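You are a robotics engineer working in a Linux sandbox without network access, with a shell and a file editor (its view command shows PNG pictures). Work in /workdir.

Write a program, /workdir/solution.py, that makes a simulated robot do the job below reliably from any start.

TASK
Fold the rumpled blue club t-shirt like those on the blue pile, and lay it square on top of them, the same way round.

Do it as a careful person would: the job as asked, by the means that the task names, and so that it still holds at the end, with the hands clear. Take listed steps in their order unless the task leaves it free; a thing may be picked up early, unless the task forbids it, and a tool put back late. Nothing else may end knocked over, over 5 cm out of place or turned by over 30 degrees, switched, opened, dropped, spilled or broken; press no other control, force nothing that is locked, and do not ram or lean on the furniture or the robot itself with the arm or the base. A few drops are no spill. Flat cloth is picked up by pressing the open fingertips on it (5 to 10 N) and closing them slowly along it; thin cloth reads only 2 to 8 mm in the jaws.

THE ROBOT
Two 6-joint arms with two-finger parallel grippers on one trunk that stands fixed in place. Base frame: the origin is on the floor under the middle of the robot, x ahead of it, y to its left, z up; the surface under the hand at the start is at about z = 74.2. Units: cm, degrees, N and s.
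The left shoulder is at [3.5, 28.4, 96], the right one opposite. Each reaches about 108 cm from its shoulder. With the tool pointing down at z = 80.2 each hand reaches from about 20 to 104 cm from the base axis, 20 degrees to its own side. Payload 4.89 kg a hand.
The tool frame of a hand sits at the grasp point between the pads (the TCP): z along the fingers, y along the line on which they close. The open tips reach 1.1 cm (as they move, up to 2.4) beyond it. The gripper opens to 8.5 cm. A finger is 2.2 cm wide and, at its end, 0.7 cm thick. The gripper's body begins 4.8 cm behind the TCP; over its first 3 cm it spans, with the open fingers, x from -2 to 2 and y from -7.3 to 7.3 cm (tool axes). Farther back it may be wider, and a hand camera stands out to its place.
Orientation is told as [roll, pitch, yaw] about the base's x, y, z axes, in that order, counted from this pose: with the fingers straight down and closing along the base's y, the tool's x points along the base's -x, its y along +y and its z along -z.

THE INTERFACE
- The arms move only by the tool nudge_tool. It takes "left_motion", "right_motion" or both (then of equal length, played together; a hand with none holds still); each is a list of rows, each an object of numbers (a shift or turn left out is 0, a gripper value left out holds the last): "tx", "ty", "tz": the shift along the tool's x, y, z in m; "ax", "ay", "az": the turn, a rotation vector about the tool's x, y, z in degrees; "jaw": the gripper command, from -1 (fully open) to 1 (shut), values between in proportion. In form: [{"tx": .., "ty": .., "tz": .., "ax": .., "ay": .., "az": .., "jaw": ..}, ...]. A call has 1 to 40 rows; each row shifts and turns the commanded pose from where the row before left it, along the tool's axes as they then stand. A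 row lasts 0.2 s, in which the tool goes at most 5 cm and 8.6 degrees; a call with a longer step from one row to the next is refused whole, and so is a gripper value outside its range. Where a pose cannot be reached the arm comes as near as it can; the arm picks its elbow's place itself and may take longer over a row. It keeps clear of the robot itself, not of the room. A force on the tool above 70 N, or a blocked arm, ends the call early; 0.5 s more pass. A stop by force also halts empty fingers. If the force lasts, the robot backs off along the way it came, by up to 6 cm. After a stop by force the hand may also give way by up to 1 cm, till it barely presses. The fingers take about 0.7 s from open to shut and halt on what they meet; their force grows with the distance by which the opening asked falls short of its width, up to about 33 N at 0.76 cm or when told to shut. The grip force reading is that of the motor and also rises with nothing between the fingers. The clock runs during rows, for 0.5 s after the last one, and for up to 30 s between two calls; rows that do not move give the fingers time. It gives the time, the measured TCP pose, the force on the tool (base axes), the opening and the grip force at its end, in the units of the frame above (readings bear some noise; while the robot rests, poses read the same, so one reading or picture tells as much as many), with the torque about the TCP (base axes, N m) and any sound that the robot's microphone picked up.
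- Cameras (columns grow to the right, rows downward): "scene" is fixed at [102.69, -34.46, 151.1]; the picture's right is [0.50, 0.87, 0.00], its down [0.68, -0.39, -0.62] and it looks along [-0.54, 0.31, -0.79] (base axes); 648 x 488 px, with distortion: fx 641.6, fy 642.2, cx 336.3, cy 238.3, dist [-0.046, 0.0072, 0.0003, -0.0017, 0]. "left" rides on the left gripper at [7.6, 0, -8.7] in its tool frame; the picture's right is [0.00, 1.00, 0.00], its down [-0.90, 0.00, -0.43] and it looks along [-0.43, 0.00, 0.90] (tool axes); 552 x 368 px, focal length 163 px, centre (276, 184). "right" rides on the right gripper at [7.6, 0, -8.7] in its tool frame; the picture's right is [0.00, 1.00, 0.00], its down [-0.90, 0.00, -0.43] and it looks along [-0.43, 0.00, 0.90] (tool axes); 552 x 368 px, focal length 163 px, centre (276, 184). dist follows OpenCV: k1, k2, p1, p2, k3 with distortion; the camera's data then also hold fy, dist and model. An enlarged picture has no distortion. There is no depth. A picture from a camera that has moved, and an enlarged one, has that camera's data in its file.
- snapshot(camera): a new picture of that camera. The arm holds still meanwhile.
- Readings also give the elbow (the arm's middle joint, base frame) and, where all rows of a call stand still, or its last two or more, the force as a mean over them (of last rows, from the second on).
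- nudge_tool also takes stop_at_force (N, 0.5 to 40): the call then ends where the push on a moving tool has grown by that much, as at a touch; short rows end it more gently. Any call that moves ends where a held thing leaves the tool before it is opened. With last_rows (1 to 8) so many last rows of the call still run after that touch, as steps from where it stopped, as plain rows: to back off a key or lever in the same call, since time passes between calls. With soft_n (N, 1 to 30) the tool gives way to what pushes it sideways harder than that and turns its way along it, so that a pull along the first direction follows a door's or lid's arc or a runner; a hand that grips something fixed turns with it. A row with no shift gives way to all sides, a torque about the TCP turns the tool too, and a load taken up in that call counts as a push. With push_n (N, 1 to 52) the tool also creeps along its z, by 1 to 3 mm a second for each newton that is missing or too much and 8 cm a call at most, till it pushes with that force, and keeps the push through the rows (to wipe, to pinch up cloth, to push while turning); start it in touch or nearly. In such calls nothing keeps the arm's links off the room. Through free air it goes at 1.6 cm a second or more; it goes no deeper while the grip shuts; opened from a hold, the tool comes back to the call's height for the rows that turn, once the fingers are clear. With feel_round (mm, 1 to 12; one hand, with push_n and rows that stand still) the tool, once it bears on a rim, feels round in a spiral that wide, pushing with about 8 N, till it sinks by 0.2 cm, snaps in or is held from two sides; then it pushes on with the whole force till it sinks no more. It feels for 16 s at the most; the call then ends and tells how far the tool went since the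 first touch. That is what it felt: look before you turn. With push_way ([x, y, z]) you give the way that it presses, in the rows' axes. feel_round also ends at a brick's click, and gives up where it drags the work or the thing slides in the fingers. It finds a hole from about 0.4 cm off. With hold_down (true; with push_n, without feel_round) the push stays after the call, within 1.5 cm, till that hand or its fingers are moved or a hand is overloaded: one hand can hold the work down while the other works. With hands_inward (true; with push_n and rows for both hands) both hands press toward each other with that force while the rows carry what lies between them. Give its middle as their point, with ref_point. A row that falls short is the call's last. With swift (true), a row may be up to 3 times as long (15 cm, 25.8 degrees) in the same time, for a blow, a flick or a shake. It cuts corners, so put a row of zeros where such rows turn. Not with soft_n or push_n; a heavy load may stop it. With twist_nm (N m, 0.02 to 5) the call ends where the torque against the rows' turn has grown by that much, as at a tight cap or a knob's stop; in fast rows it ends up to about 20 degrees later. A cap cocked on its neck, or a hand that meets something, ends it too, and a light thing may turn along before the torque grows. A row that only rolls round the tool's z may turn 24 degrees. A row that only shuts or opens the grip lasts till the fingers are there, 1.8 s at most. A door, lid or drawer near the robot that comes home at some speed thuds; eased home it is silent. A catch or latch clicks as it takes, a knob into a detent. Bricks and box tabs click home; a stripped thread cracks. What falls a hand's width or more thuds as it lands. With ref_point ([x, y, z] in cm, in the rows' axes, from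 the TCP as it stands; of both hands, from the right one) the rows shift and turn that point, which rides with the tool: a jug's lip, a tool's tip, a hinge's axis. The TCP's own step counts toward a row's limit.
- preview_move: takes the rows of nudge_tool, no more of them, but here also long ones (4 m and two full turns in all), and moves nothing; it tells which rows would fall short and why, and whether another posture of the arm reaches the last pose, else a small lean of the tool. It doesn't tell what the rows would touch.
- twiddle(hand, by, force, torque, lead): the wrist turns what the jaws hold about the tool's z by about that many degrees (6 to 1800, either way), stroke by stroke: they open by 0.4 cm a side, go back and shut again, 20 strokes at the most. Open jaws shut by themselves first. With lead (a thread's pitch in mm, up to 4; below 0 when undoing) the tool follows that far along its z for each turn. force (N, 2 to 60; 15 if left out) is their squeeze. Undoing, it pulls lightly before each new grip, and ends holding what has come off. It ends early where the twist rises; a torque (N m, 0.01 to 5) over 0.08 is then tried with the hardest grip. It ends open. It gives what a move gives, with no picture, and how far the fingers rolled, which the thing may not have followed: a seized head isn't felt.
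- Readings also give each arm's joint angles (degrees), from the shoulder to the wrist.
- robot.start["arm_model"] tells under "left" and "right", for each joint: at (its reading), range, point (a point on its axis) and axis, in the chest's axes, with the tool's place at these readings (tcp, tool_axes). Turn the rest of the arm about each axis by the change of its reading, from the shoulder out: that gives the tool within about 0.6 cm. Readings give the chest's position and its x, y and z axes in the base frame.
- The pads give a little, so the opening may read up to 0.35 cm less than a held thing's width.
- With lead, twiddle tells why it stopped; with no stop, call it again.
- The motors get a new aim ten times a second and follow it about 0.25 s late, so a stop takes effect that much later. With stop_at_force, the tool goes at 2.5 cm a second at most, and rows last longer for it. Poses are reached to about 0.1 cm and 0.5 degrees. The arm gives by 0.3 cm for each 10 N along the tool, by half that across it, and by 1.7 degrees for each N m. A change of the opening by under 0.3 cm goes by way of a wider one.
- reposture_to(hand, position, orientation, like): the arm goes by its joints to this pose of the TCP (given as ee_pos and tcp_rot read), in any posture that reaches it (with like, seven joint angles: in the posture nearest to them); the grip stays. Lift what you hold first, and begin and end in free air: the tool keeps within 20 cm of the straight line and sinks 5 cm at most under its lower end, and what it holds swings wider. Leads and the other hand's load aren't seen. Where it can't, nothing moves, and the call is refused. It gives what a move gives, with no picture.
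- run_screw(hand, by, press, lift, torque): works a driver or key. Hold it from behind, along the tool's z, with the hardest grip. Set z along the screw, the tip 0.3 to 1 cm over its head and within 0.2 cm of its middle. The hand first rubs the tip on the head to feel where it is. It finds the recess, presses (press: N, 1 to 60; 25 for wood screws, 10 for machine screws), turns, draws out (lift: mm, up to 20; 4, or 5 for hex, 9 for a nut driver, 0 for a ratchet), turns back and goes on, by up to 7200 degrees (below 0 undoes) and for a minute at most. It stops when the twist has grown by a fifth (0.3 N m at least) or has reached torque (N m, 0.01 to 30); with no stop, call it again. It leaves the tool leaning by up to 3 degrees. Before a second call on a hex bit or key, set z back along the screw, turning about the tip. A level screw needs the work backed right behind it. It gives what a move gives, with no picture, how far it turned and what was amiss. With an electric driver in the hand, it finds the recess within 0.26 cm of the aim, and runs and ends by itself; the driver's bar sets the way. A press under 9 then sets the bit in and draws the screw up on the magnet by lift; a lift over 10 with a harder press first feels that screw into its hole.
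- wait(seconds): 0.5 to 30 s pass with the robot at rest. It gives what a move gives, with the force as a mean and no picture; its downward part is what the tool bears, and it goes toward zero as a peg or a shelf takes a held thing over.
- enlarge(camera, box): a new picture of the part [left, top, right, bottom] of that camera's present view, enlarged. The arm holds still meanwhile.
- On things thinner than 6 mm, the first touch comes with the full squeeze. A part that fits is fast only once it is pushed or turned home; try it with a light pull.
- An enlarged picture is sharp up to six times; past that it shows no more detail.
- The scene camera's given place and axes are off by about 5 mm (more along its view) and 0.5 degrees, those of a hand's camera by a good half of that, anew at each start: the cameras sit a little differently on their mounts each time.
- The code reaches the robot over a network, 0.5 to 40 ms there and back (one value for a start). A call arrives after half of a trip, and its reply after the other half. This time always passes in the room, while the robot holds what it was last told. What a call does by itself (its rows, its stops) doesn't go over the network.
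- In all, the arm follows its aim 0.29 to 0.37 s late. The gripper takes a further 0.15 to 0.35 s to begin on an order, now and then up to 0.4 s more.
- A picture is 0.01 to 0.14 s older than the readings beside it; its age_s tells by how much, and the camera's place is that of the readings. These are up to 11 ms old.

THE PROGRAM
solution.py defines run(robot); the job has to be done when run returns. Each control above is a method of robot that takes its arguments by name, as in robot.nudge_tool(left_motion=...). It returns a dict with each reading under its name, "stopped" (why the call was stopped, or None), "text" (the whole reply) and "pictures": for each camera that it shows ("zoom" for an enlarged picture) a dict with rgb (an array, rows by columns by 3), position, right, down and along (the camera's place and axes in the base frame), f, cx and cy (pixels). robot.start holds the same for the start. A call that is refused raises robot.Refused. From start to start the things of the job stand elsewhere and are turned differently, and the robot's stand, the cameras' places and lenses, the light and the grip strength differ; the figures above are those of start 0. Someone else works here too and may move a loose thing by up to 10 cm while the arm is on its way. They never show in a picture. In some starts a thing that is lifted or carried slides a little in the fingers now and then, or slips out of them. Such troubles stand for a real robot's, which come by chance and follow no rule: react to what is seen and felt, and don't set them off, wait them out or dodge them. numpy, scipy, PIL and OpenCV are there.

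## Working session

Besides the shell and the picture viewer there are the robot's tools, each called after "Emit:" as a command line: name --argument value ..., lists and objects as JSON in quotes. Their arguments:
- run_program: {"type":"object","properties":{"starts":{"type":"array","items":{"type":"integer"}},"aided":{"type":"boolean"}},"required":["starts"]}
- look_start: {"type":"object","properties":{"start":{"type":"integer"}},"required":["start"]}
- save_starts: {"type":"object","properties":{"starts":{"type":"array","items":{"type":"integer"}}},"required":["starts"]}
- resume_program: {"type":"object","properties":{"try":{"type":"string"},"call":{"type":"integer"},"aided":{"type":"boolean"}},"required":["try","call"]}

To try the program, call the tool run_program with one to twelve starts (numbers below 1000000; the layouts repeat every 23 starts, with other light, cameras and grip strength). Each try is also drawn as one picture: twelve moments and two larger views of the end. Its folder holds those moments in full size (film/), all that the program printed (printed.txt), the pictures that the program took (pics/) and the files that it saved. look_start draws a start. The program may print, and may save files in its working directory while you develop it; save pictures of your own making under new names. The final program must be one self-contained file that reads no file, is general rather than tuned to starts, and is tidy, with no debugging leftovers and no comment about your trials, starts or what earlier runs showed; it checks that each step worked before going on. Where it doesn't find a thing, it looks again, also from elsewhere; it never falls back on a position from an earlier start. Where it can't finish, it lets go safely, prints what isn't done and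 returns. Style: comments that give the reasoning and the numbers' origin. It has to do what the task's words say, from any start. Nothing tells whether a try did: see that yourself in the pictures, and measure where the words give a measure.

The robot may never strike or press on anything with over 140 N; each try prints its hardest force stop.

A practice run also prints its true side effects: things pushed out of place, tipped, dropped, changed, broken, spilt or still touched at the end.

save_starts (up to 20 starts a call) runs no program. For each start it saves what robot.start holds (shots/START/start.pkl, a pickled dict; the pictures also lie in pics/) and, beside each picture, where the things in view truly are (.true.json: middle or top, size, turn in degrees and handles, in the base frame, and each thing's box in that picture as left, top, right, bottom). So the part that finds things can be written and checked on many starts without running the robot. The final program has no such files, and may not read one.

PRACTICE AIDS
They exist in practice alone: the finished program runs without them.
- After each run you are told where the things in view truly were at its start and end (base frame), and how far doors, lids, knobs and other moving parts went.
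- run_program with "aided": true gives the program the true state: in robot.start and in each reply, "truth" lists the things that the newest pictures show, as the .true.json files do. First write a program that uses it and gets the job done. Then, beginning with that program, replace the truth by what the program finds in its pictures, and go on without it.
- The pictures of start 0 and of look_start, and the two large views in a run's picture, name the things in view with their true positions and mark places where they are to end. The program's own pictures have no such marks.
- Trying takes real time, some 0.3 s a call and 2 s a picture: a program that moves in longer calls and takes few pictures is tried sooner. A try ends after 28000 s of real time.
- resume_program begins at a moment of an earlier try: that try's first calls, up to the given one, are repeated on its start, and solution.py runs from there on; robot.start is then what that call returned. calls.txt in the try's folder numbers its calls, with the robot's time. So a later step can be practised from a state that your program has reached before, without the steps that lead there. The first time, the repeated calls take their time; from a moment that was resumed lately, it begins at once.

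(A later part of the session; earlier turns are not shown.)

```bash
cd /workdir; cat src/e_bench.py src/f_holds.py
```

```text
# ---------------------------------------------------------------- the work place

RIM = 2.5                   # the table ends this far in front of the mat


def rectangle(points):
    """Middle, bearing of the short side, and short and long side of the least box round points."""
    middle, (a, b), angle = cv2.minAreaRect(np.float32(points))
    return vec(*middle), angle + (0 if a < b else 90), vec(min(a, b), max(a, b))


def find_mat(rig):
    """Lay the working frame on the mat: origin at its near left corner, x away from the robot.
    Returns the mat's far right corner and a view of the table round it."""
    views = [View(rig.camera(picture), vec(10, -110), vec(140, 110), TABLE, 2,
                  None if name == "scene" else CLEAR_ROWS)
             for name, picture in rig.robot.start["pictures"].items()]
    view, green = views[0], np.any([v.green for v in views], 0)
    elsewhere = [vec(70, 0), vec(60, -45), vec(60, 45)]
    for looks in range(7):
        patches = view.patches(morph(green, cv2.MORPH_CLOSE, 2), 80)
        if patches:
            middle, angle, size = rectangle(view.points()[patches[0]])
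            middle = (rig.turn.T @ vec(*middle, 0) + rig.origin)[:2]
            angle = angle + bearing(rig.turn[0])
            angle += 180 * (heading(angle) @ middle < 0)
            rig.set_frame(middle + turned(size * [-0.5, 0.5], angle), angle)
            rim = morph(patches[0], cv2.MORPH_DILATE, view.scale)
            rim_seen = view.seen[rim].all() and not (rim[[0, -1]].any() or rim[:, [0, -1]].any())
            if looks and rim_seen and size[0] > 35:
                return size * [1, -1]
            middle = size * [0.5, -0.5]
        elif elsewhere:
            rig.set_frame(vec(0, 0), 0)
            middle = elsewhere.pop(0)
        else:
            break
        view = look(rig, middle - [31, 50], middle + [31, 50], scale=4)
        green = view.green
    raise Stuck("the mat is not to be seen")


def bounds(points, margin):
    return points.min(0) - margin, points.max(0) + margin


class Bench:
    """The mat, the pile, and the free room on the table."""

    def __init__(self, rig):
        self.rig = rig
        self.far = find_mat(rig)
        self.mat = corners(vec(0, self.far[1]), vec(self.far[0], 0))
        self.around = vec(-5, self.far[1] - 25), vec(self.far[0] + 20, 32)
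        self.pile = self.find_pile(None)
        self.expected = self.around
        heap = self.find_shirt()
        self.chart = Chart(self.around[0] - 30, self.around[1] + 30, 1)
        # Free are the mat, a narrow rim round it, and the spot where the shirt lay.
        self.room = np.minimum(self.chart.outside(self.chart.fill(self.mat)) - 1.5,
                               self.chart.outside(self.chart.fill(hull(heap.edge))) - 2)
        for arm in rig.arms.values():
            arm.ground = self.ground
        self.heap = heap

    def pile_outline(self, margin):
        return self.pile.place(corners(vec(NECK - PACK[0], -PACK[1] / 2) - margin,
                                       vec(NECK, PACK[1] / 2) + margin))

    def off_pile(self, points):
        inside = self.pile.pattern(points) - [NECK - PACK[0] / 2, 0]
        return np.max(np.abs(inside) - PACK / 2, -1)

    def ground(self, points):
        return np.where(self.off_pile(points) < 1.5, PILE_TOP, TABLE)

    def trespass(self, points):
        """How far these points lie outside the free room, or within a centimetre of the pile."""
        return np.maximum(np.maximum(self.chart.read(self.room, points), 1 - self.off_pile(points)), 0)

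    def find_pile(self, place):
        """The pose of the pile's top shirt, measured from right above it."""
        for _ in range(4):
            close = place is not None
            region = (place - 19, place + 19) if close else self.around
            view = look(self.rig, *region, PILE_TOP - 0.5, 6 if close else 4)
            printed = [c for c in cloths(view) if c.print_area > 0.5 * PRINT_AREA]
            fits = [fit_pack(cloth) for cloth in printed]
            if not fits:
                place = None
                continue
            pose, off = min(fits, key=lambda fit: fit[1])
            middle = pose.place([NECK - PACK[0] / 2, 0])
            dev("pile", middle, wrap(pose.angle), off)  # DEV
            if close and length(middle - place) < 4 and off < 1.0:
                return pose
            place = middle
        raise Stuck("the blue pile is not to be seen")

    def find_shirt(self):
        """The loose shirt, seen whole and from close by."""
        low, high = self.expected
        for _ in range(4):
            view = look(self.rig, low, high, TABLE + 0.5)
            off_table = view.points()[..., 0] < 0.3 - RIM
            found = cloths(view, view.hidden_by(self.pile_outline(1.0), PILE_TOP) | off_table)
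            if not found:
                low, high = self.around
                continue
            cloth = found[0]
            framed = morph(np.pad(view.seen, 1), cv2.MORPH_ERODE, 2)[1:-1, 1:-1]
            whole = not (cloth.mask & ~framed).any()
            low, high = bounds(cloth.edge, 6 if whole else 12)
            self.expected = low, high
            if whole and view.shape[1] < 100 * view.scale:
                return cloth
        raise Stuck("the shirt is not to be seen")
# ---------------------------------------------------------------- where to hold and to lay

CARRY_REACH = 102.0         # from the first joint's axis, with the tool slanted outwards
UPRIGHT_REACH = 89.0
LEAST_REACH = 34.0


def strain(arm, points, limit):
    """A cost for wanting the hand at these points: mild when stretched, steep when too far."""
    distance = arm.distance(points)
    beyond = np.maximum(distance - limit, 0) + np.maximum(LEAST_REACH - distance, 0)
    return beyond ** 2 + 0.08 * np.maximum(distance - (limit - 10), 0)


def pinch_strain(bench, hand, points, lines):
    """The same for a pinch across a line; the tool can then slant only along that line."""
    arm = bench.rig.arms[hand]
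    out = points - arm.root[:2]
    along = np.abs(np.sum(out * lines, -1)) / length(out)
    off_table = np.maximum(1.5 - points[..., 0], 0)
    return (strain(arm, points, UPRIGHT_REACH + 2 + 9 * along)
            + bench.trespass(points) ** 2 + 0.5 * off_table ** 2)


def pinch_poses(arm, point, line, slack):
    """Poses that pinch at the point, with their costs, best first. The jaws close across the
    line give or take `slack` degrees, and stay level so that both fingertips bear."""
    options = grid(np.arange(-slack, slack + 1, 10), [0, 180], np.arange(-40, 41, 4))
    turn, flip, lean = options.T
    yaw = bearing(line) + turn + flip
    way, slant = heading(yaw), np.radians(lean)[:, None]
    # A slanted fingertip, 2.2 cm wide, touches with its trailing edge.
    place = point + way * 0.7 * np.tanh(4 * slant)
    poses = arm.unwound(np.c_[place, TABLE + 1.1 * np.abs(np.sin(slant)), yaw, way * lean[:, None]])
    cost = (np.abs(turn) / (slack + 10) * 3 + np.abs(lean) / 10
            + np.abs(poses[:, 3] - arm.facing(poses)) / 150)
    good = arm.fits(poses) & arm.fits(raised(poses, 2))
    order = np.argsort(cost[good])
    return poses[good][order], cost[good][order]


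def choose_grips(rig, points, line, slack, ends):
    """Pinch poses for the hands, with their cost, or None. `ends` tells for each hand where
    it will set the cloth down and how far it will have turned by then."""
    choices = {}
    for hand, point in points.items():
        arm = rig.arms[hand]
        poses, cost = pinch_poses(arm, point, line, slack)
        if not len(poses):
            return None
        end, turn = ends[hand]
        poses, cost = poses[::max(1, len(poses) // 40)], cost[::max(1, len(poses) // 40)]
        leans = np.arange(0, 50, 7)[:, None] * unit(end - arm.root[:2])
        for k, pose in enumerate(poses):
            down = np.c_[np.tile(vec(*end, TABLE + 1.5, pose[3] + turn), (len(leans), 1)), leans]
            cost[k] += 0 if arm.fits(down).any() else 6
        choices[hand] = poses, cost
    if len(points) == 1:
        poses, cost = choices[hand]
        return {hand: poses[np.argmin(cost)]}, cost.min()
    (left, left_cost), (right, right_cost) = choices["left"], choices["right"]
    i, j = grid(range(len(left)), range(len(right))).astype(int).T
    cost = np.where(rig.gap(left[i], right[j]) > 2, left_cost[i] + right_cost[j], np.inf)
    k = np.argmin(cost)
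    return (dict(left=left[i[k]], right=right[j[k]]), cost[k]) if np.isfinite(cost[k]) else None


class Lay:
    """Ways to trail a hanging cloth onto the table: the place where the hands end (their
    middle, for two) and the direction in which they move. Points of the cloth are given as
    (how far behind the hands, how far to the left of that direction)."""

    def __init__(self, ends, ways):
        self.ends, self.ways = ends, ways

    @staticmethod
    def anywhere(bearings):
        options = grid(np.arange(-1, 52, 1.5), np.arange(-54, 16, 1.5), bearings)
        return Lay(options[:, :2], heading(options[:, 2]))

    def place(self, points):
        points, ways = np.atleast_2d(points), self.ways[..., None, :]
        return self.ends[..., None, :] - points[:, :1] * ways + points[:, 1:] * across(ways)

    def some(self, which):
        return Lay(self.ends[which], self.ways[which])

    def spill(self, bench, outline):
        """A cost for cloth outside the free room. A little may hang over the front edge."""
        points = self.place(outline)
        overhang = np.maximum(-RIM - points[..., 0], 0)
        points[..., 0] = np.maximum(points[..., 0], 0)
        trespass = bench.trespass(points)
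        return np.mean(4 * trespass ** 2 + 0.25 * overhang ** 2, -1) + trespass.max(-1) ** 2


def pair_strain(bench, points):
    """The cost of pinching these pairs of points, with the hands shared out the better way."""
    line = points[:, 0] - points[:, 1]
    line /= length(line)[:, None]
    costs = [pinch_strain(bench, "left", points[:, k], line)
             + pinch_strain(bench, "right", points[:, 1 - k], line)
             + 30 * np.maximum(0.3 - sign * line[:, 1], 0) for k, sign in ((0, 1), (1, -1))]
    return np.minimum(*costs)


def plan_trail(bench, hand):
    """Where one hand trails the shirt so that both can then take it by the ends. Hung from a
    corner it forms a cone up to 50 cm long and about 22 cm wide."""
    arm = bench.rig.arms[hand]
    lays = Lay.anywhere(np.r_[30:131:10, 210:311:10])
    lays = lays.some((arm.distance(lays.ends) < CARRY_REACH) & (bench.trespass(lays.ends) == 0))
    cone = np.array([(depth, side * (2 + depth / 5)) for depth in range(0, 49, 8) for side in (-1, 1)])
    cost = (lays.spill(bench, cone) + strain(arm, lays.place([(0, 0), (46, 0)]), CARRY_REACH).sum(1)
            + 0.5 * sum(pair_strain(bench, lays.place([(1, 0), (45, side)])) for side in (-7, 7))
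            + 0.5 * np.maximum(10 - lays.place([(0, 0), (46, 0)])[..., 0], 0).sum(1))
    return lays.some(np.argmin(cost)), cost.min()


def plan_pair(bench, span, outward, outline, depth, later, weight=1.0):
    """Where two hands, `span` apart, trail the shirt away from the robot or towards it.
    `outline` and the pairs of points to be pinched `later` are given as (how far below the
    hands' line, how far towards the left hand); the bulk hangs `depth` deep."""
    flip = vec(1, 1 if outward else -1)
    lays = Lay.anywhere(np.arange(-35, 36, 5) + (0 if outward else 180))
    hands = np.array([(0, span / 2), (0, -span / 2)]) * flip
    arms = [bench.rig.arms[h] for h in HANDS]
    ends = lays.place(hands)
    near = np.max([arm.distance(ends[:, k]) for k, arm in enumerate(arms)], 0) < CARRY_REACH + 1.5
    lays = lays.some(near & (bench.trespass(ends).max(1) < 1))
    ends, starts = lays.place(hands), lays.place(hands + [depth, 0])
    cost = lays.spill(bench, outline * flip) + 0.01 * np.abs(wrap(2 * bearing(lays.ways)))
    for k, arm in enumerate(arms):
        cost += strain(arm, ends[:, k], CARRY_REACH)
        cost += 0.3 * np.maximum(arm.distance(starts[:, k]) - CARRY_REACH, 0) ** 2
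    for pair in later:
        cost += weight * pair_strain(bench, lays.place(pair * flip))
    return (lays.some(np.argmin(cost)), cost.min()) if len(cost) else (None, np.inf)


def hanging(left, right):
    """For the shirt held at these two points of the pattern: a function that gives other
    points as (how far below the hands' line, how far towards the left hand)."""
    middle, line = (left + right) / 2, unit(left - right)
    return lambda points: np.stack([np.abs((points - middle) @ across(line)),
                                    (points - middle) @ line], -1)
```

```bash
cd /workdir; cat src/g_hands.py src/z_job.py src/dev_hooks.py
```

```text
# ---------------------------------------------------------------- handling cloth

PRESS = 7.0         # N on the open fingertips; the task asks for 5 to 10
HELD = 0.1          # cm: cloth reads 0.2 to 0.8 in the jaws, empty jaws read 0


class Hands:
    """Pinching, carrying, trailing and letting go."""

    def __init__(self, rig):
        self.rig = rig
        self.holding = []

    def pinch(self, grips, opening):
        """Press the open fingertips on the cloth, close them along it, and lift a little."""
        rig = self.rig
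        above = {h: rig.arms[h].reaching(raised(pose, 7)) for h, pose in grips.items()}
        rig.travel({h: above.get(h, rig.idle(h)) for h in HANDS}, opening)
        legs = lambda z, yaw=0, **more: dict(
            {h: pose + vec(0, 0, z, yaw, 0, 0) for h, pose in grips.items()}, **more)
        mode = START % 3  # DEV
        if mode == 0:  # DEV
            self.go(legs(2), legs(0.6, step=1))  # DEV
            self.holding = list(grips)  # DEV
            self.go(legs(0.6, rows=4), legs(0.6, opening=0), push_n=PRESS)  # DEV
            self.go(legs(2.5, step=1.3))  # DEV
        else:  # DEV
            self.go(legs(2, -4), legs(0.05, -4, step=1))
            # The arm gives 0.03 cm a newton.
            grips = {h: raised(pose, 0.05 + np.clip(0.03 * (rig.force(h)[2] - PRESS), -0.25, 0.6))
                     for h, pose in grips.items()}
            self.holding = list(grips)
            ramp = [legs(0, opening=0.6, rows=4)] if mode == 1 else []
            self.go(legs(0, -4), *ramp, legs(0, 0 if mode == 1 else -4, opening=0), legs(2.5, step=1.3))
        self.check()

    def go(self, *legs, **options):
        stopped = self.rig.move(*legs, **options)
        if stopped:
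            raise Mishap(stopped)

    def check(self):
        empty = [h for h in self.holding if self.rig.width(h) < HELD]
        if empty:
            raise Mishap(f"nothing in the {empty[0]} hand")

    def places(self):
        return {h: self.rig.aim[h][:2] for h in self.holding}

    def waypoint(self, places, z, yaws):
        """Poses for the holding hands. What one of them cannot reach moves both alike."""
        shift = np.zeros(2)
        for _ in range(4):
            poses = {h: self.rig.arms[h].reaching(vec(*places[h] + shift, z, yaws[h], 0, 0))
                     for h in self.holding}
            missing = [poses[h][:2] - places[h] - shift for h in self.holding]
            if max(map(length, missing)) < 0.1:
                break
            shift += sum(missing)
        return poses

    def carry(self, stations, step=4.9):
        """Through stations (middle of the hands, height, turn since now), keeping the hands'
        distance. Long stretches are divided, so that a turn goes round and not across."""
        middle = np.mean(list(self.places().values()), 0)
        spokes = {h: place - middle for h, place in self.places().items()}
        yaws = {h: self.rig.aim[h][3] for h in self.holding}
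        last = vec(*middle, self.rig.aim[self.holding[0]][2], 0)
        legs = []
        for station in stations:
            station = vec(*station[0], *station[1:])
            pieces = int(max(length(station[:3] - last[:3]) / 19, abs(station[3] - last[3]) / 17)) + 1
            for x, y, z, turn in np.linspace(last, station, pieces + 1)[1:]:
                places = {h: vec(x, y) + turned(spoke, turn) for h, spoke in spokes.items()}
                legs.append(dict(self.waypoint(places, z, {h: yaws[h] + turn for h in yaws}), step=step))
            last = station
        self.go(*legs)
        self.check()

    def span(self):
        return length(self.rig.aim["left"][:2] - self.rig.aim["right"][:2])

    def line(self):
        return unit(self.rig.aim["left"][:2] - self.rig.aim["right"][:2])

    def stretch(self, most):
        """Draw the hands apart until the cloth between them is just taut."""
        rig = self.rig

        def apart(by):
            places = {h: rig.aim[h][:2] + side * by / 2 * self.line() for h, side in zip(HANDS, (1, -1))}
            return self.waypoint(places, rig.aim["left"][2], {h: rig.aim[h][3] for h in HANDS})

        if most - self.span() > 0.5:
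            stopped = rig.move(apart(most - self.span()), stop_at_force=3)
            self.check()
            if stopped:
                self.go(apart(-1.0))
        dev("span", self.span())  # DEV

    def trail(self, lay, depth, turn=0.0, floor=TABLE):
        """Lay the hanging cloth down by going forward as fast as down, so that it neither
        piles up nor slides, and pull the last few centimetres straight. Then let go."""
        path = [(depth + 4, depth + 2), (8, 6), (0, 1.2)]
        self.carry([(lay.place([back, 0])[0], floor + height, turn) for back, height in path])
        self.release(lay.ways)

    def release(self, way):
        """Open, and brush the pinched ridge outwards while rising."""
        rig, hands = self.rig, self.holding
        away = lambda by, z: {h: rig.arms[h].reaching(rig.aim[h] + vec(*by * way, z, 0, 0, 0))
                              for h in hands}
        legs = dict(away(0, 0), opening=3.5), away(1.5, 0.5), away(1.5, 8)
        self.holding = []
        self.go(*legs)
# ---------------------------------------------------------------- the job

CUFF = vec(9.8, 20.0)       # pinch points, about 2 cm within the edges
CORNER = vec(-20.2, 13.7)
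HANG = 54.0                 # the shirt's longest diagonal is 52 cm


def crease_points(side):
    return np.array([(17.6, CREASE), (HEM + 2, CREASE)]) * [1, side]


class Job:
    def __init__(self, robot):
        self.rig = Rig(robot)
        self.hands = Hands(self.rig)
        self.library = FoldLibrary()
        self.history = []

    def run(self):
        self.bench = Bench(self.rig)
        cloth = self.bench.heap
        for _ in range(9):  # DEV
            try:
                if self.step(cloth):
                    return
            except Mishap as mishap:
                dev("MISHAP", mishap)  # DEV
                self.history.append("mishap")
                self.recover()
            cloth = self.bench.find_shirt()

    def step(self, cloth):
        """Do the most advanced thing that the shirt's present state allows."""
        spread = fit_spread(cloth)
        folds = fit_fold(cloth, self.library) if cloth.area > 620 else []
        dev_state(cloth, spread, folds)  # DEV
        if spread and spread.misfit < 1.1:
            if len(spread.creases) == 2:
                return self.stack(cloth, spread)
            if self.tuck(cloth, spread):
                return False
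        known = folds[0] if folds and folds[0].misfit + folds[0].doubt < 1.55 else None
        if known and self.history[-3:] != ["flank"] * 3 and self.take_flank(cloth, known):
            return False
        if self.history[-1:] == ["trail"] and self.take_ends(cloth):
            return False
        self.take_tip(cloth, known)
        return False

    def begin(self, name, outline):
        self.history.append(name)
        self.bench.expected = bounds(outline, 6)
        dev("STEP", name)  # DEV

    def recover(self):
        """After a mishap, set down whatever is still held."""
        rig, hands = self.rig, self.hands
        still = [h for h in hands.holding if rig.width(h) >= HELD]
        low = all(rig.aim[h][2] < TABLE + 5 for h in still)
        if len(still) == 1 and not low:
            for hand in set(hands.holding) - set(still):
                rig.travel({hand: rig.idle(hand)}, 3.5)
            hands.holding = still
            self.trail_alone(still[0])
        elif hands.holding:
            hands.release(vec(0, 0))

    def take_tip(self, cloth, known):
        """Hang the shirt from one corner, which shakes out any tangle, and trail it."""
        middle = cloth.points.mean(0)
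        options = [(length(corner - middle) + 12 * sharp, point, corner - point)
                   for corner, point, sharp in cloth.tips()]
        if known:
            for side in (1, -1):
                point, hidden = self.landmark(cloth, known, CORNER * [1, side])
                options.append((60 - 10 * hidden, point, point - middle))
        best = None
        for hand in HANDS:
            lay, cost = plan_trail(self.bench, hand)
            for worth, point, way in options:
                turn = wrap(bearing(lay.ways) - bearing(way))
                grips = choose_grips(self.rig, {hand: point}, way, 90, {hand: (lay.ends, 0)})
                if grips and point[0] > 1 - RIM:
                    score = cost + grips[1] - worth
                    if best is None or score < best[0]:
                        best = score, hand, grips[0]
        if best is None:
            raise Stuck("the shirt is out of reach")
        _, hand, grips = best
        dev("tip", hand, grips[hand], best[0])  # DEV
        self.hands.pinch(grips, 3.5)
        self.trail_alone(hand)

    def trail_alone(self, hand):
        lay, _ = plan_trail(self.bench, hand)
        self.begin("trail", lay.place(grid([0, 50], [-11, 11])))
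        here, start = self.rig.aim[hand][:2], lay.place([50, 0])[0]
        # Turn so that the jaws close across the cone, as far as the wrist allows.
        turn = (bearing(lay.ways) - self.rig.aim[hand][3] + 90) % 180 - 90
        self.hands.carry([(0.7 * here + 0.3 * start, TABLE + 38, 0), (start, TABLE + HANG, turn)])
        self.hands.trail(lay, 46)

    def take_ends(self, cloth):
        """Take the trailed shirt by its two ends and spread it between the hands."""
        pairs = [(length(a[0] - b[0]) + 4 * (a[2] + b[2]), a[1], b[1])
                 for a, b in itertools.permutations(cloth.tips(), 2) if length(a[0] - b[0]) > 28]
        # Held by its ends, it hangs about 31 cm deep; the corner down there and one of the ends
        # are to be pinched next.
        outline = lambda span: np.array([(depth, side * (span / 2 + 1 - depth / 4))
                                         for depth in range(0, 33, 8) for side in (-1, 1)])
        plan = lambda span: plan_pair(self.bench, span, True, outline(span), 31,
                                      [np.array([(1, side * span / 2), (31, side * 9)]) for side in (1, -1)],
                                      0.4)[0]
        lay = plan(47)
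        best = None
        for worth, left, right in sorted(pairs, key=lambda pair: -pair[0])[:12]:
            grips = self.grips_for(left, right, 80, lay, 47)
            if grips and (best is None or 0.3 * grips[1] - worth < best[0]):
                best = 0.3 * grips[1] - worth, grips[0]
        if best is None:
            return False
        self.begin("ends", lay.place(outline(50)))
        self.hands.pinch(best[1], 3.0)
        self.lift_pair(lay, 32, 46)
        self.hands.stretch(53)
        lay = plan(self.hands.span())
        self.hands.trail(lay, 33, self.turn_to(lay))
        return True

    def turn_to(self, lay, line=None):
        """How far the hands' line has to turn to lie across this lay."""
        wanted = across(lay.ways) * np.sign(lay.ways[0])
        return wrap(bearing(wanted) - bearing(self.hands.line() if line is None else line))

    def grips_for(self, left, right, slack, lay, span):
        line = unit(left - right)
        turn = self.turn_to(lay, line)
        if abs(turn) > 115 or min(left[0], right[0]) < 1 - RIM:
            return None
        spoke = turned(line, turn) * span / 2
        ends = dict(left=(lay.ends + spoke, turn), right=(lay.ends - spoke, turn))
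        return choose_grips(self.rig, dict(left=left, right=right), line, slack, ends)

    def lift_pair(self, lay, depth, height):
        """Up until the shirt hangs free, and over to where the lay begins."""
        here = np.mean(list(self.hands.places().values()), 0)
        start, turn = lay.place([depth + 5, 0])[0], self.turn_to(lay)
        over = 0.5 * here + 0.5 * lay.place([depth / 2, 0])[0]
        self.hands.carry([(over, TABLE + 0.7 * height, 0.5 * turn), (start, TABLE + height, turn)])

    def landmark(self, cloth, fold, point):
        """Where to pinch this point of the pattern, and whether another layer is in the way
        (0: no, 1: one lies beneath, 2: one lies on top or the point is not found)."""
        place = fold.where(point)
        rim = np.abs(fold.beyond(point)) < 4        # at the fold's end both layers are the same spot
        out = unit(place - fold.where(0.9 * point))
        near = cloth.near(place, 6)
        if not len(near):
            return place, 2
        clearance = fold.clearance(point)[0]
        if rim or clearance > -2.5 or cloth.distance(place)[0] > -1:
            corner = near[np.argmax(near @ out - 0.5 * np.abs((near - place) @ across(out)))]
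            place = cloth.near(corner, 3.4).mean(0)
        if rim or clearance > 1:
            return place, 0
        return place, 1 if (fold.beyond(point) > 0) == fold.flap_on_top else 2

    def take_flank(self, cloth, fold):
        """Hold the shirt by the cuff and the hem corner of one side. No cloth lies beyond that
        line, so it hangs in one layer and can be laid flat, if need be the other side up."""
        options = []
        for side, order, outward in itertools.product((1, -1), (1, -1), (True, False)):
            held = (np.array([CUFF, CORNER]) * [1, side])[::order]
            (left, left_hidden), (right, right_hidden) = (self.landmark(cloth, fold, p) for p in held)
            if max(left_hidden, right_hidden) == 2 or length(left - right) < 20:
                continue
            # Seen from above, does the body lie on the robot's side of the hands, face up?
            body_near = across(held[0] - held[1]) @ -held[0] > 0
            face_up = (body_near == fold.face_up) == outward
            hang = hanging(*held)
            later = ([crease_points(1), crease_points(-1)] if face_up
                     else [np.array([CUFF * [1, 0.8], CORNER]) * [1, -side]])
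            span = length(held[0] - held[1])
            lay, cost = plan_pair(self.bench, span, outward, hang(PATTERN.edge[::5]), 32,
                                  [hang(pair) for pair in later])
            grips = lay and self.grips_for(left, right, 80, lay, span)
            dev("  flank", side, order, outward, "up", face_up, "hidden", left_hidden, right_hidden, "lay", cost, "grips", grips and grips[1])  # DEV
            if grips and cost < 25:
                cost += grips[1] + 8 * (left_hidden + right_hidden) + (0 if face_up else 20)
                options.append((cost, grips[0], lay, lay.place(hang(PATTERN.edge) * [1, 1 if outward else -1])))
        if not options:
            return False
        _, grips, lay, outline = min(options, key=lambda option: option[0])
        dev("lay", lay.ends, bearing(lay.ways))  # DEV
        self.begin("flank", outline)
        self.hands.pinch(grips, 3.0)
        self.lift_pair(lay, 38, 44)
        self.hands.stretch(38)
        self.hands.trail(lay, 38, self.turn_to(lay))
        return True

    def crease_ends(self, cloth, spread, side):
        """The two places to pinch for this side's crease, 2 cm within the cloth's ends."""
        x = np.arange(HEM - 4, NECK + 4, 0.2)
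        y = np.full_like(x, CREASE)
        if -side in spread.creases:     # parallel to the first crease, for an even width
            y = 2 * CREASE - spread.crease(-side, x)
        line = spread.place(np.c_[x, side * y])
        within = np.flatnonzero(cloth.distance(line) < 0)
        return line[[within[-1] - 10, within[0] + 10]]

    def tuck(self, cloth, spread):
        """Lift one side by its crease line until the flap hangs, and trail it back, so that
        the flap comes to lie underneath."""
        options = []
        for side in {1, -1} - set(spread.creases):
            ends = self.crease_ends(cloth, spread, side)
            left, right = ends[np.argsort(-ends[:, 1])]
            out = turned(vec(0, side), spread.angle)
            middle, line = ends.mean(0), unit(left - right)
            moves = np.array([(0.0, 0, 0)])
            if not spread.creases:      # the first tuck may draw the shirt to a better place
                moves = grid(np.arange(0, 14, 1.0), np.arange(-6, 7, 1.5), np.arange(-12, 13, 3))
                moves = moves[np.abs(moves[:, 1]) + np.abs(moves[:, 2]) / 3 <= 0.7 * moves[:, 0]]
            lays = Lay(middle + moves[:, :1] * out + moves[:, 1:2] * line,
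                       heading(bearing(out) + moves[:, 2]))
            behind = lambda points: (points - middle) @ np.c_[-out, across(out)]
            cost = 0.1 * moves[:, 0] + pair_strain(self.bench, lays.place(behind(ends)))
            if not spread.creases:
                cost += pair_strain(self.bench, lays.place(behind(spread.place(crease_points(-side)))))
                cost += lays.spill(self.bench, np.abs(behind(spread.outline()[::5])) * [1, 0]
                                   + behind(spread.outline()[::5]) * [0, 1])
            k = np.argmin(cost)
            spokes = lays.some(k).place(behind(np.array([left, right])))
            grips = min(left[0], right[0]) > 1.5 - RIM and choose_grips(
                self.rig, dict(left=left, right=right), line, 20,
                {h: (spoke, moves[k, 2]) for h, spoke in zip(HANDS, spokes)})
            dev("  tuck", side, moves[k], cost[k], grips and grips[1])  # DEV
            if grips:
                options.append((cost[k] + grips[1], grips[0], out, lays.ends[k] - middle, moves[k, 2]))
        if not options:
            return False
        _, grips, out, shift, turn = min(options, key=lambda option: option[0])
        self.begin("tuck", np.vstack([spread.outline(), spread.outline() + shift]))
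        self.hands.pinch(grips, 2.6)
        here = np.mean(list(self.hands.places().values()), 0)
        height = 13.5 if spread.creases else 16
        arc = [(4, 6), (9, 0.85 * height), (height - 1, height), (7, 9.5), (3.5, 4.5)]
        self.hands.carry([(here - back * out, TABLE + z, 0) for back, z in arc]
                         + [(here + shift - 0.8 * out, TABLE + 1.2, turn)], step=3.5)
        self.hands.release(turned(out, turn))
        return True

    def stack(self, cloth, spread):
        """Lift the strip by its middle, which folds it in half, and trail it onto the pile."""
        bench = self.bench
        pile = bench.pile = bench.find_pile(bench.pile.place([NECK - PACK[0] / 2, 0]))
        x = NECK - PACK[0] + 0.5
        point = spread.place([x, (spread.crease(1, x) - spread.crease(-1, x)) / 2])
        turn = wrap(pile.angle - spread.angle)
        lay = Lay(pile.place([NECK - PACK[0] + 1, 0]), -heading(pile.angle))
        options = [choose_grips(self.rig, {h: point}, heading(spread.angle + 90), 0, {h: (lay.ends, turn)})
                   for h in HANDS]
        grips = min((o for o in options if o), key=lambda option: option[1])[0]
        self.begin("stack", bench.pile_outline(0))
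        self.hands.pinch(grips, 3.5)
        start = lay.place([25, 0])[0]
        self.hands.carry([(point, TABLE + 29, 0), (start, PILE_TOP + 26, turn)])
        self.rig.robot.snapshot(camera="scene")  # DEV
        self.hands.trail(lay, 21, floor=PILE_TOP)
        look(self.rig, *bounds(bench.pile_outline(0), 9), PILE_TOP + 1.5, 8)
        return True


def dev_state(cloth, spread, folds):  # DEV
    v = cloth.view; im = np.ascontiguousarray(v.rgb[::-1, ::-1, ::-1])  # DEV
    px = lambda p: np.int32(np.array(v.shape)[::-1] - 1 - v.cells(p)[:, ::-1])  # DEV
    text = f"A{cloth.area:.0f} P{cloth.print_area:.0f}"  # DEV
    if folds: text += f" fold {folds[0].misfit:.2f}+{folds[0].doubt:.1f} up{folds[0].face_up:d}"  # DEV
    if spread: text += f" spread {spread.misfit:.2f} " + " ".join(str(c.round(1)) for c in spread.creases.values())  # DEV
    if spread and spread.misfit < 1.1:  # DEV
        for q in px(spread.outline()): cv2.circle(im, tuple(q), 1, (0, 255, 0), -1)  # DEV
    elif folds:  # DEV
        for q, t in zip(px(folds[0].where(PATTERN.edge)), (folds[0].beyond(PATTERN.edge) > 0) == folds[0].flap_on_top): cv2.circle(im, tuple(q), 1, (0, 255, 255) if t else (60, 60, 255), -1)  # DEV
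    cv2.putText(im, text, (3, im.shape[0] - 5), 0, .4, (0, 0, 0), 3); cv2.putText(im, text, (3, im.shape[0] - 5), 0, .4, (255, 255, 255), 1)  # DEV
    cv2.imwrite(f"s{_n[0]:02d}.png", im); dev("STATE", _n[0], text)  # DEV


def run(robot):
    job = Job(robot)
    try:
        job.run()
    except (Stuck, Mishap) as trouble:
        print("Not done:", trouble)
import os, re, time, pickle  # DEV
_t0 = time.time(); _n = [0]; START = int((re.search(r"start(\d+)", os.getcwd()) or [0, -1])[1])  # DEV
def dev(*a):  # DEV
    with open("log.txt", "a") as f: f.write(" ".join(str(np.round(x, 1).tolist() if isinstance(x, (np.ndarray, float)) else x) for x in a) + "\n")  # DEV
def dev_move(rig, hands, n, options):  # DEV
    r = rig.reading  # DEV
    dev(f"   [{r['time_s']:6.1f} real {time.time() - _t0:5.0f}] n={n}", options or "", (r["stopped"] or "")[:90], *[x for h in hands for x in ("|", h[0], rig.measured(h), "err", length(rig.measured(h)[:3] - rig.aim[h][:3]), "F", rig.force(h), f"w{rig.width(h)} g{r[h + '_grasp_force']}")])  # DEV
def dev_view(view, camera):  # DEV
    _n[0] += 1  # DEV
    pickle.dump(dict(camera=camera, low=view.low, high=view.low + np.array(view.shape) / view.scale, z=view.z, scale=view.scale), open(f"v{_n[0]:02d}.pkl", "wb"))  # DEV
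    cv2.imwrite(f"v{_n[0]:02d}.png", view.rgb[::-1, ::-1, ::-1]); dev("view", _n[0], "eye", view.eye)  # DEV
```

```bash
cd /workdir; cat dev/fake.py dev/off.py dev/last.py dev/ed.py dev/build.py dev/mont.py; ls runs | tail -30; ls runs/009_start1 runs/009_start1/* | head -80
```

```text
# offline stand-in: kinematics + ideal cloth.  python3 dev/fake.py starts...
import sys, os, pickle, shutil, importlib.util, traceback, time, json, numpy as np, cv2
os.chdir('/workdir'); sys.path.insert(0,'/workdir/dev')
from scipy.spatial.transform import Rotation as Rot
import lib, col
HALF=np.array([(20.5,0),(20.9,3),(22,5.3),(18.2,12.3),(12.5,23),(3.8,19.2),(4.6,15.5),(-22,15.5)]); POLY=np.vstack([HALF,HALF[::-1]*[1,-1]])
g=np.stack(np.meshgrid(np.arange(-22,22,.2),np.arange(-23,23,.2)),-1).reshape(-1,2)
P=g[np.array([cv2.pointPolygonTest(np.float32(POLY),tuple(p),False)>0 for p in g])]
INK=((abs(P[:,1])<5.6)&(P[:,0]>.2)&(P[:,0]<8.2))|((abs(P[:,1])<4)&(P[:,0]>11.3)&(P[:,0]<12.5))
ac=lambda v:np.array([-v[1],v[0]]); un=lambda v:v/np.linalg.norm(v)
class Fake:
    class Refused(Exception): pass
    def __init__(s,n):
        s.start=pickle.load(open(f'/workdir/shots/{n%23}/start.pkl','rb')); os.chdir('/workdir'); s.O,s.R,h=col.frame(n%23); s.rng=np.random.default_rng(n)
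        s.p={h:np.array(s.start[h+'_ee_pos']) for h in ('left','right')}; s.Q={h:lib.rot(s.start[h+'_tcp_rot']) for h in s.p}
        s.w={h:8.5 for h in s.p}; s.held={}; s.t=0; s.notes=[]; s.trace=[]
        c=np.array(h['centre'][:2]); a=[(22,5.3),(22,-5.3),(12.5,23),(12.5,-23)][n//23%4]
        s.cone(np.array(a),c+s.R@[10,8],un(s.R@[10,8.]),.5); s.mingap=99
    def cone(s,a,end,way,k=1):
        d=P-a; r=np.linalg.norm(d,axis=1); an=np.arctan2(d[:,1],d[:,0])-np.arctan2(*-a[::-1])
        s.W=end-k*.95*(r-1.5)[:,None]*way+((1.5+r*.19)*np.sin(5*an))[:,None]*ac(way); s.L=r/60; s.F=np.zeros(len(P),bool)
    def tip(s,h): return s.p[h]+2.4*s.Q[h][:,2]
    def reading(s,stopped=None):
        r=dict(time_s=s.t,stopped=stopped,text='')
        for h in s.p: r.update({h+'_ee_pos':s.p[h].round(2),h+'_tcp_rot':Rot.from_matrix(s.Q[h]@lib.R0).as_euler('xyz',degrees=True),h+'_wrist_force':np.array([0,0,6. if s.tip(h)[2]<74.5 else 0]),h+'_grip_width':s.w[h] if s.w[h]>0 else .4*(h in s.held),h+'_grasp_force':0})
        return r
    def note(s,t):
        if t not in s.notes: s.notes.append(t)
    def nudge_tool(s,left_motion=None,right_motion=None,stop_at_force=None,**k):
        M={h:m for h,m in (('left',left_motion),('right',right_motion)) if m}; assert len({len(m) for m in M.values()})==1 and all(len(m)<=40 for m in M.values())
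        for i in range(len(list(M.values())[0])):
            s.t+=.2; opened=[]
            for h,m in M.items():
                r=m[i]; t=np.array([r[k] for k in ('tx','ty','tz')])*100; a=np.array([r[k] for k in ('ax','ay','az')])
                assert np.linalg.norm(t)<=5 and np.linalg.norm(a)<=8.6,(t,a)
                p=s.p[h]+s.Q[h]@t; Q=s.Q[h]@Rot.from_rotvec(a,degrees=True).as_matrix(); q=lib.ik(h,p,Q)
                if q is None or q[6]>81.5 or q[6]<16 or abs(q[5])>175 or not 12<q[4]<168 or not -95<q[1]<112 or not -66<(q[3]+66)%360-66<273: s.note(f'IK {h} t{s.t:.0f} {None if q is None else q.round()}')
                s.p[h],s.Q[h]=p,Q
                if 'jaw' in r:
                    w=(1-r['jaw'])*4.25
                    if w<.01 and s.w[h]>=.01:
                        d=np.linalg.norm(s.W-s.tip(h)[:2],axis=1); n=np.flatnonzero(d<1.2)
                        if len(n): n=n[s.L[n]>s.L[n].max()-.2]; j=n[np.argmin(d[n])]; s.held[h]=(P[j],s.F[j],s.tip(h)); s.trace=[]
                    if w>1 and h in s.held: opened.append(h)
                    s.w[h]=w if w>=.01 else 0
            if s.held: s.trace.append(np.mean([s.tip(h) for h in s.held],0))
            if opened: s.drop()
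            import solution as S
            rig=S._rig; rig_r=rig.reading; rig.reading=s.reading(); s.mingap=min(s.mingap,rig.gap(*[rig.measured(h) for h in s.p])[0]); rig.reading=rig_r
            if stop_at_force and len(s.held)==2:
                D=np.linalg.norm(s.held['left'][0]-s.held['right'][0]); v=s.tip('left')-s.tip('right'); e=np.linalg.norm(v)-D-.5
                if e>0: s.p['left']-=un(v)*e/2; s.p['right']+=un(v)*e/2; s.t+=.5; return s.reading('force')
        s.t+=.5; return s.reading()
    def drop(s):
        T=np.array(s.trace); way=un(T[-1,:2]-T[max(0,len(T)-5),:2]+1e-6); H=s.held; s.held={}
        if len(H)==1:
            (a,f,p0),=H.values()
            if T[-1,2]>78.5:
                d=(P[:,0]-a[0]); s.W=T[-1,:2]-(abs(d)-1)[:,None]*way-np.clip(P[:,1],-9.3,9.3)[:,None]*ac(way); s.L=(d>0)*1.; s.F=d>0; s.note(f'STACK {a.round(1)} {f}'); return
            return s.cone(a,T[-1,:2],way)
        (a,f,pa),(b,_,pb)=H['left'],H['right']; l,r=s.tip('left')[:2],s.tip('right')[:2]; e=un(l-r); n=ac(e)*np.sign(ac(e)@way)
        if T[:,2].max()<74.2+22:
            e0=un((pa-pb)[:2]); n0=ac(e0)*np.sign(ac(e0)@way); d=s.W-(pa+pb)[:2]/2; t=d@n0; s.L=np.where(t>0,-s.L-1,s.L+1); s.F=s.F^(t>0)
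            s.W=(l+r)/2+(d@e0)[:,None]*e-(abs(t)-.8)[:,None]*n; return
        e0=un(a-b); d=P-(a+b)/2; t=d@ac(e0); s.W=(l+r)/2+(d@e0)[:,None]*e-abs(t)[:,None]*n
        s.F=(t>0)==(ac(e)@-n>0); s.L=(s.F==f)*1.
    def snapshot(s,camera): return {}
    def enlarge(s,camera,box):
        assert 0<=box[0]<box[2]<=552 and 0<=box[1]<box[3]<=368,box
        c=lib.hand_cam(s.p[camera],s.Q[camera]); k=min(552/(box[2]-box[0]),368/(box[3]-box[1])); c.update(f=c['f']*k,cx=276-((box[0]+box[2])/2-276)*k,cy=184-((box[1]+box[3])/2-184)*k)
        X,Y=np.meshgrid((np.arange(552)+.5-c['cx'])/c['f'],(np.arange(368)+.5-c['cy'])/c['f']); ray=c['along']+X[...,None]*c['right']+Y[...,None]*c['down']
        hit=lambda z:((c['position']+ray*((z-c['position'][2])/np.minimum(ray[...,2:],-1e-3)))[...,:2]-s.O)@s.R
        u,v=np.moveaxis(hit(74.2),-1,0); im=np.full((368,552,3),90,np.uint8); im[(u>-2.5)&(v<24.6)]=200; im[(u>0)&(u<42.6)&(v<0)&(v>-55.7)]=(70,120,108)
        def paint(W,L,F,ink,z):
            tex=np.zeros((600,700,3),np.uint8); o=np.argsort(L); ij=np.clip(np.int32((W[o]+[20,80])*5),0,[598,698]); lay=np.full((600,700),-9.,np.float32)
            for lv in np.unique(np.round(L)):
                m=np.round(L[o])==lv; a=np.zeros((600,700),np.uint8); a[ij[m,0],ij[m,1]]=1; a=cv2.morphologyEx(a,cv2.MORPH_CLOSE,np.ones((5,5))); tex[cv2.dilate(a,np.ones((3,3)))>0]=(25,35,60); tex[a>0]=(50,72,120)
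                m&=(F&ink)[o]; a=a*0; a[ij[m,0],ij[m,1]]=1; tex[cv2.morphologyEx(a,cv2.MORPH_CLOSE,np.ones((3,3)))>0]=210
            q=np.float32((hit(z)+[20,80])*5-.5); t=cv2.remap(tex,q[...,1],q[...,0],cv2.INTER_NEAREST); im[t.any(-1)]=t[t.any(-1)]
        top=any(n.startswith('STACK') for n in s.notes)
        if not top: paint((s.W-s.O)@s.R,s.L,s.F,INK,74.6)
        m=(abs(P[:,1])<9.4)&(P[:,0]>-.9); paint(P[m]+[2.45,10.1],np.zeros(m.sum()),np.ones(m.sum(),bool),INK[m],77.8)
        if top: paint((s.W-s.O)@s.R,s.L,s.F,INK,79.5)
        c['rgb']=im; return dict(pictures=dict(zoom=c))
if __name__=='__main__':
  for n in map(int,sys.argv[1:]):
    f=Fake(n); d=f'/workdir/runs/fake_start{n}'; shutil.rmtree(d,ignore_errors=True); os.makedirs(d); os.chdir(d)
    sp=importlib.util.spec_from_file_location('solution','/workdir/solution.py'); S=importlib.util.module_from_spec(sp); sys.modules['solution']=S; sp.loader.exec_module(S)
    init=S.Rig.__init__
    def hook(self,r): init(self,r); S._rig=self
    S.Rig.__init__=hook; t=time.time()
    try: S.run(f)
    except Exception: traceback.print_exc()
    steps=[l.split(None,1)[1].strip()[:30] for l in open('log.txt') if l.startswith(('STEP','MISHAP'))]
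    print(n,f'{f.t:.0f}s cpu{time.time()-t:.0f} gap{f.mingap:.0f}',' '.join(steps),f.notes[:4],flush=True)
import sys, os, glob, pickle, re, json, numpy as np, cv2
sys.path.insert(0,'/workdir'); os.chdir('/workdir')
import solution as S
from PIL import Image
S.dev=lambda *a: None
def view(f, **k):
    d=pickle.load(open(f,'rb')); d.update(k); return S.View(d['camera'], d['low'], d['high'], d['z'], d['scale'])
def px(v,p): c=v.cells(np.atleast_2d(p)); return np.int32(np.round(np.c_[v.shape[1]-1-c[:,1], v.shape[0]-1-c[:,0]]))
def img(v): return np.ascontiguousarray(v.rgb[::-1,::-1])
def sheet(ims, cols, out='dev/m.png', W=None):
    if W: ims=[cv2.resize(a,(W,int(a.shape[0]*W/a.shape[1])),interpolation=cv2.INTER_AREA) for a in ims]
    H=max(a.shape[0] for a in ims); W=max(a.shape[1] for a in ims)
    ims=[np.pad(a,((0,H-a.shape[0]+2),(0,W-a.shape[1]+2),(0,0))) for a in ims]
    while len(ims)%cols: ims.append(ims[0]*0)
    Image.fromarray(np.vstack([np.hstack(ims[i:i+cols]) for i in range(0,len(ims),cols)])).save(out)
def label(im,t,row=0):
    cv2.putText(im,t,(3,13+14*row),0,0.42,(0,0,0),3);cv2.putText(im,t,(3,13+14*row),0,0.42,(255,255,255),1)
def draw_fold(im, v, f):
    E=S.PATTERN.edge; top=(f.beyond(E)>0)==f.flap_on_top
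    for q,t in zip(px(v,f.where(E)),top): cv2.circle(im,tuple(q),1,(255,255,0) if t else (255,60,60),-1)
    for p,c in (((S.NECK,0),(255,0,255)),((S.HEM,S.FLANK),(0,255,255)),((S.HEM,-S.FLANK),(0,255,255))): cv2.circle(im,tuple(px(v,f.where(np.array(p,float)))[0]),4,c,1)
# last.py RUN N W starts : the last N state pictures (+ final view) per start
import sys, glob, re, numpy as np, cv2
run, N, W = sys.argv[1], int(sys.argv[2]), int(sys.argv[3])
rows=[]
for s in sys.argv[4:]:
    d=f'runs/{run}_start{s}'
    fs=sorted(glob.glob(d+'/s[0-9]*.png')); vs=sorted(glob.glob(d+'/v[0-9]*.png'))
    if vs and (not fs or vs[-1][-6:]>fs[-1][-6:]): fs.append(vs[-1])
    r=[]
    for f in fs[-N:]:
        im=cv2.imread(f); k=min(W/im.shape[1], W*0.9/im.shape[0]); im=cv2.resize(im,None,fx=k,fy=k,interpolation=cv2.INTER_AREA)
        im=np.pad(im,((0,int(W*.9)+2-im.shape[0]),(0,W+2-im.shape[1]),(0,0)))
        lab=s+' '+f.split('/')[-1][:-4]
        cv2.putText(im,lab,(4,14),0,0.45,(0,0,0),3);cv2.putText(im,lab,(4,14),0,0.45,(255,255,255),1); r.append(im)
    while len(r)<N: r.append(r[0]*0)
    rows.append(np.hstack(r))
cv2.imwrite('dev/m.png',np.vstack(rows))
def sub(f, old, new, n=1):
    p='/workdir/src/'+f; s=open(p).read(); assert s.count(old)>=1, (f, old); assert n==0 or s.count(old)==n, (f, s.count(old), old); open(p,'w').write(s.replace(old,new))
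def between(f, a, b, new):
    p='/workdir/src/'+f; s=open(p).read(); i=s.index(a); j=s.index(b,i+1) if b else len(s); open(p,'w').write(s[:i]+new+s[j:])
# build.py [main.py] [clean] : joins src/*.py into solution.py
import sys, glob, re
main = sys.argv[1] if len(sys.argv) > 1 else 'src/z_job.py'
clean = 'clean' in sys.argv
parts = [f for f in sorted(glob.glob('/workdir/src/[a-y]_*.py'))]
if not clean: parts.insert(1, '/workdir/src/dev_hooks.py')
text = '\n\n'.join(open(f).read().rstrip('\n') + '\n' for f in parts + ['/workdir/' + main])
if clean: text = re.sub(r'\n{4,}', '\n\n\n', ''.join(l for l in text.splitlines(True) if not l.rstrip().endswith('# DEV')))
open('/workdir/solution.py', 'w').write(text)
print(len(text.splitlines()), 'lines')
import sys, numpy as np, cv2
from PIL import Image
out=sys.argv[1]; cols=int(sys.argv[2]); W=int(sys.argv[3]); fs=sys.argv[4:]
ims=[]
for f in fs:
    im=np.array(Image.open(f).convert('RGB'))
    im=cv2.resize(im,(W,int(im.shape[0]*W/im.shape[1])),interpolation=cv2.INTER_AREA if W<im.shape[1] else cv2.INTER_CUBIC)
    p=f.split('/')
    lab=(p[1] if p[0]=='runs' else '')+' '+p[-1][:-4]
    cv2.putText(im,lab,(4,14),0,0.45,(0,0,0),3);cv2.putText(im,lab,(4,14),0,0.45,(255,255,0),1)
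    ims.append(im)
rows=[]
for i in range(0,len(ims),cols):
    r=ims[i:i+cols]; H=max(a.shape[0] for a in r)
    r=np.hstack([np.pad(a,((0,H-a.shape[0]),(0,0),(0,0))) for a in r])
    rows.append(np.pad(r,((0,0),(0,W*cols-r.shape[1]),(0,0))))
Image.fromarray(np.vstack(rows)).save(out)
008_start4
008_start5
008_start7
008_start9
009_start0
009_start1
009_start10
009_start11
009_start12
009_start14
009_start18
009_start19
009_start23
009_start3
009_start5
009_start7
010_start0
010_start13
fake_start0
fake_start1
fake_start13
fake_start14
fake_start19
fake_start2
fake_start27
fake_start32
fake_start4
fake_start5
fake_start7
fake_start9
runs/009_start1/calls.txt
runs/009_start1/film.png
runs/009_start1/log.txt
runs/009_start1/printed.txt
runs/009_start1/s06.png
runs/009_start1/s07.png
runs/009_start1/s08.png
runs/009_start1/s09.png
runs/009_start1/s10.png
runs/009_start1/s11.png
runs/009_start1/s12.png
runs/009_start1/s13.png
runs/009_start1/s14.png
runs/009_start1/solution.py
runs/009_start1/v01.pkl
runs/009_start1/v01.png
runs/009_start1/v02.pkl
runs/009_start1/v02.png
runs/009_start1/v03.pkl
runs/009_start1/v03.png
runs/009_start1/v04.pkl
runs/009_start1/v04.png
runs/009_start1/v05.pkl
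runs/009_start1/v05.png
runs/009_start1/v06.pkl
runs/009_start1/v06.png
runs/009_start1/v07.pkl
runs/009_start1/v07.png
runs/009_start1/v08.pkl
runs/009_start1/v08.png
runs/009_start1/v09.pkl
runs/009_start1/v09.png
runs/009_start1/v10.pkl
runs/009_start1/v10.png
runs/009_start1/v11.pkl
runs/009_start1/v11.png
runs/009_start1/v12.pkl
runs/009_start1/v12.png
runs/009_start1/v13.pkl
runs/009_start1/v13.png
runs/009_start1/v14.pkl
runs/009_start1/v14.png
runs/009_start1/v15.pkl
runs/009_start1/v15.png
runs/009_start1/v16.pkl
runs/009_start1/v16.png

runs/009_start1:
calls.txt
film
film.png
log.txt
pics
printed.txt
s06.png
s07.png
s08.png
s09.png
s10.png
s11.png
s12.png
s13.png
s14.png
solution.py
v01.pkl
v01.png
v02.pkl
v02.png
v03.pkl
v03.png
v04.pkl
v04.png
v05.pkl
v05.png
v06.pkl
v06.png
v07.pkl
v07.png
v08.pkl
v08.png
```

View /workdir/start0/pics/000_scene.png

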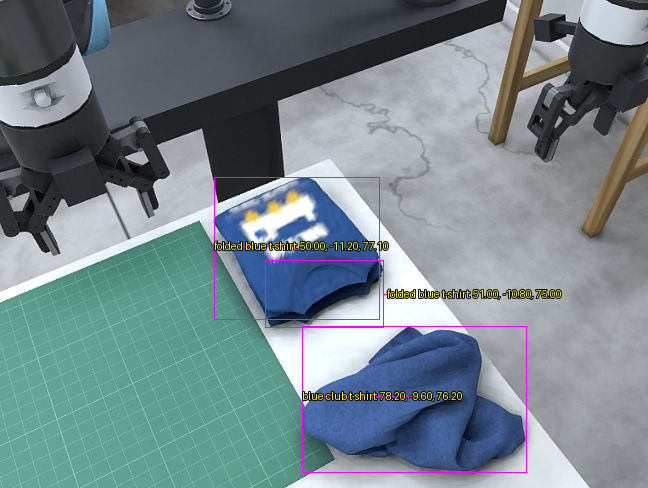

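```bash
cd /workdir; python3 dev/last.py 009 9 210 0 1 3 5 7 10 ; cp dev/m.png dev/m1.png; python3 dev/last.py 009 9 210 11 12 14 18 19 23; for s in 0 1 3 5 7 10 11 12 14 18 19 23; do echo -n "$s: "; grep -E "^(STEP|MISHAP)" runs/009_start$s/log.txt | cut -c1-40 | tr '\n' ' '; echo; done
```

```text
0: STEP trail STEP ends STEP trail STEP ends STEP flank STEP flank STEP flank STEP trail STEP ends 
1: STEP trail STEP ends STEP trail STEP ends STEP flank STEP flank STEP tuck STEP tuck STEP stack 
3: STEP trail STEP ends STEP flank STEP flank STEP flank STEP tuck STEP flank STEP tuck STEP flank 
5: STEP trail STEP ends STEP trail STEP ends STEP trail STEP ends STEP flank STEP tuck STEP flank 
7: STEP trail STEP ends STEP flank MISHAP fell short 
10: STEP trail STEP ends STEP flank STEP flank STEP flank STEP trail STEP ends STEP flank STEP flank 
11: STEP trail STEP ends STEP flank STEP flank STEP flank STEP trail STEP ends STEP flank STEP flank 
12: STEP trail STEP ends MISHAP nothing in the left hand STEP trail STEP ends STEP flank STEP tuck STEP tuck STEP stack 
14: STEP trail STEP ends STEP flank STEP flank STEP flank STEP tuck STEP tuck STEP stack 
18: STEP trail STEP ends STEP trail STEP ends STEP flank STEP flank MISHAP fell short 
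19: MISHAP nothing in the left hand STEP trail STEP ends STEP flank STEP tuck STEP flank STEP flank STEP flank STEP trail 
23: STEP trail STEP ends STEP trail STEP ends STEP flank MISHAP fell short 
```

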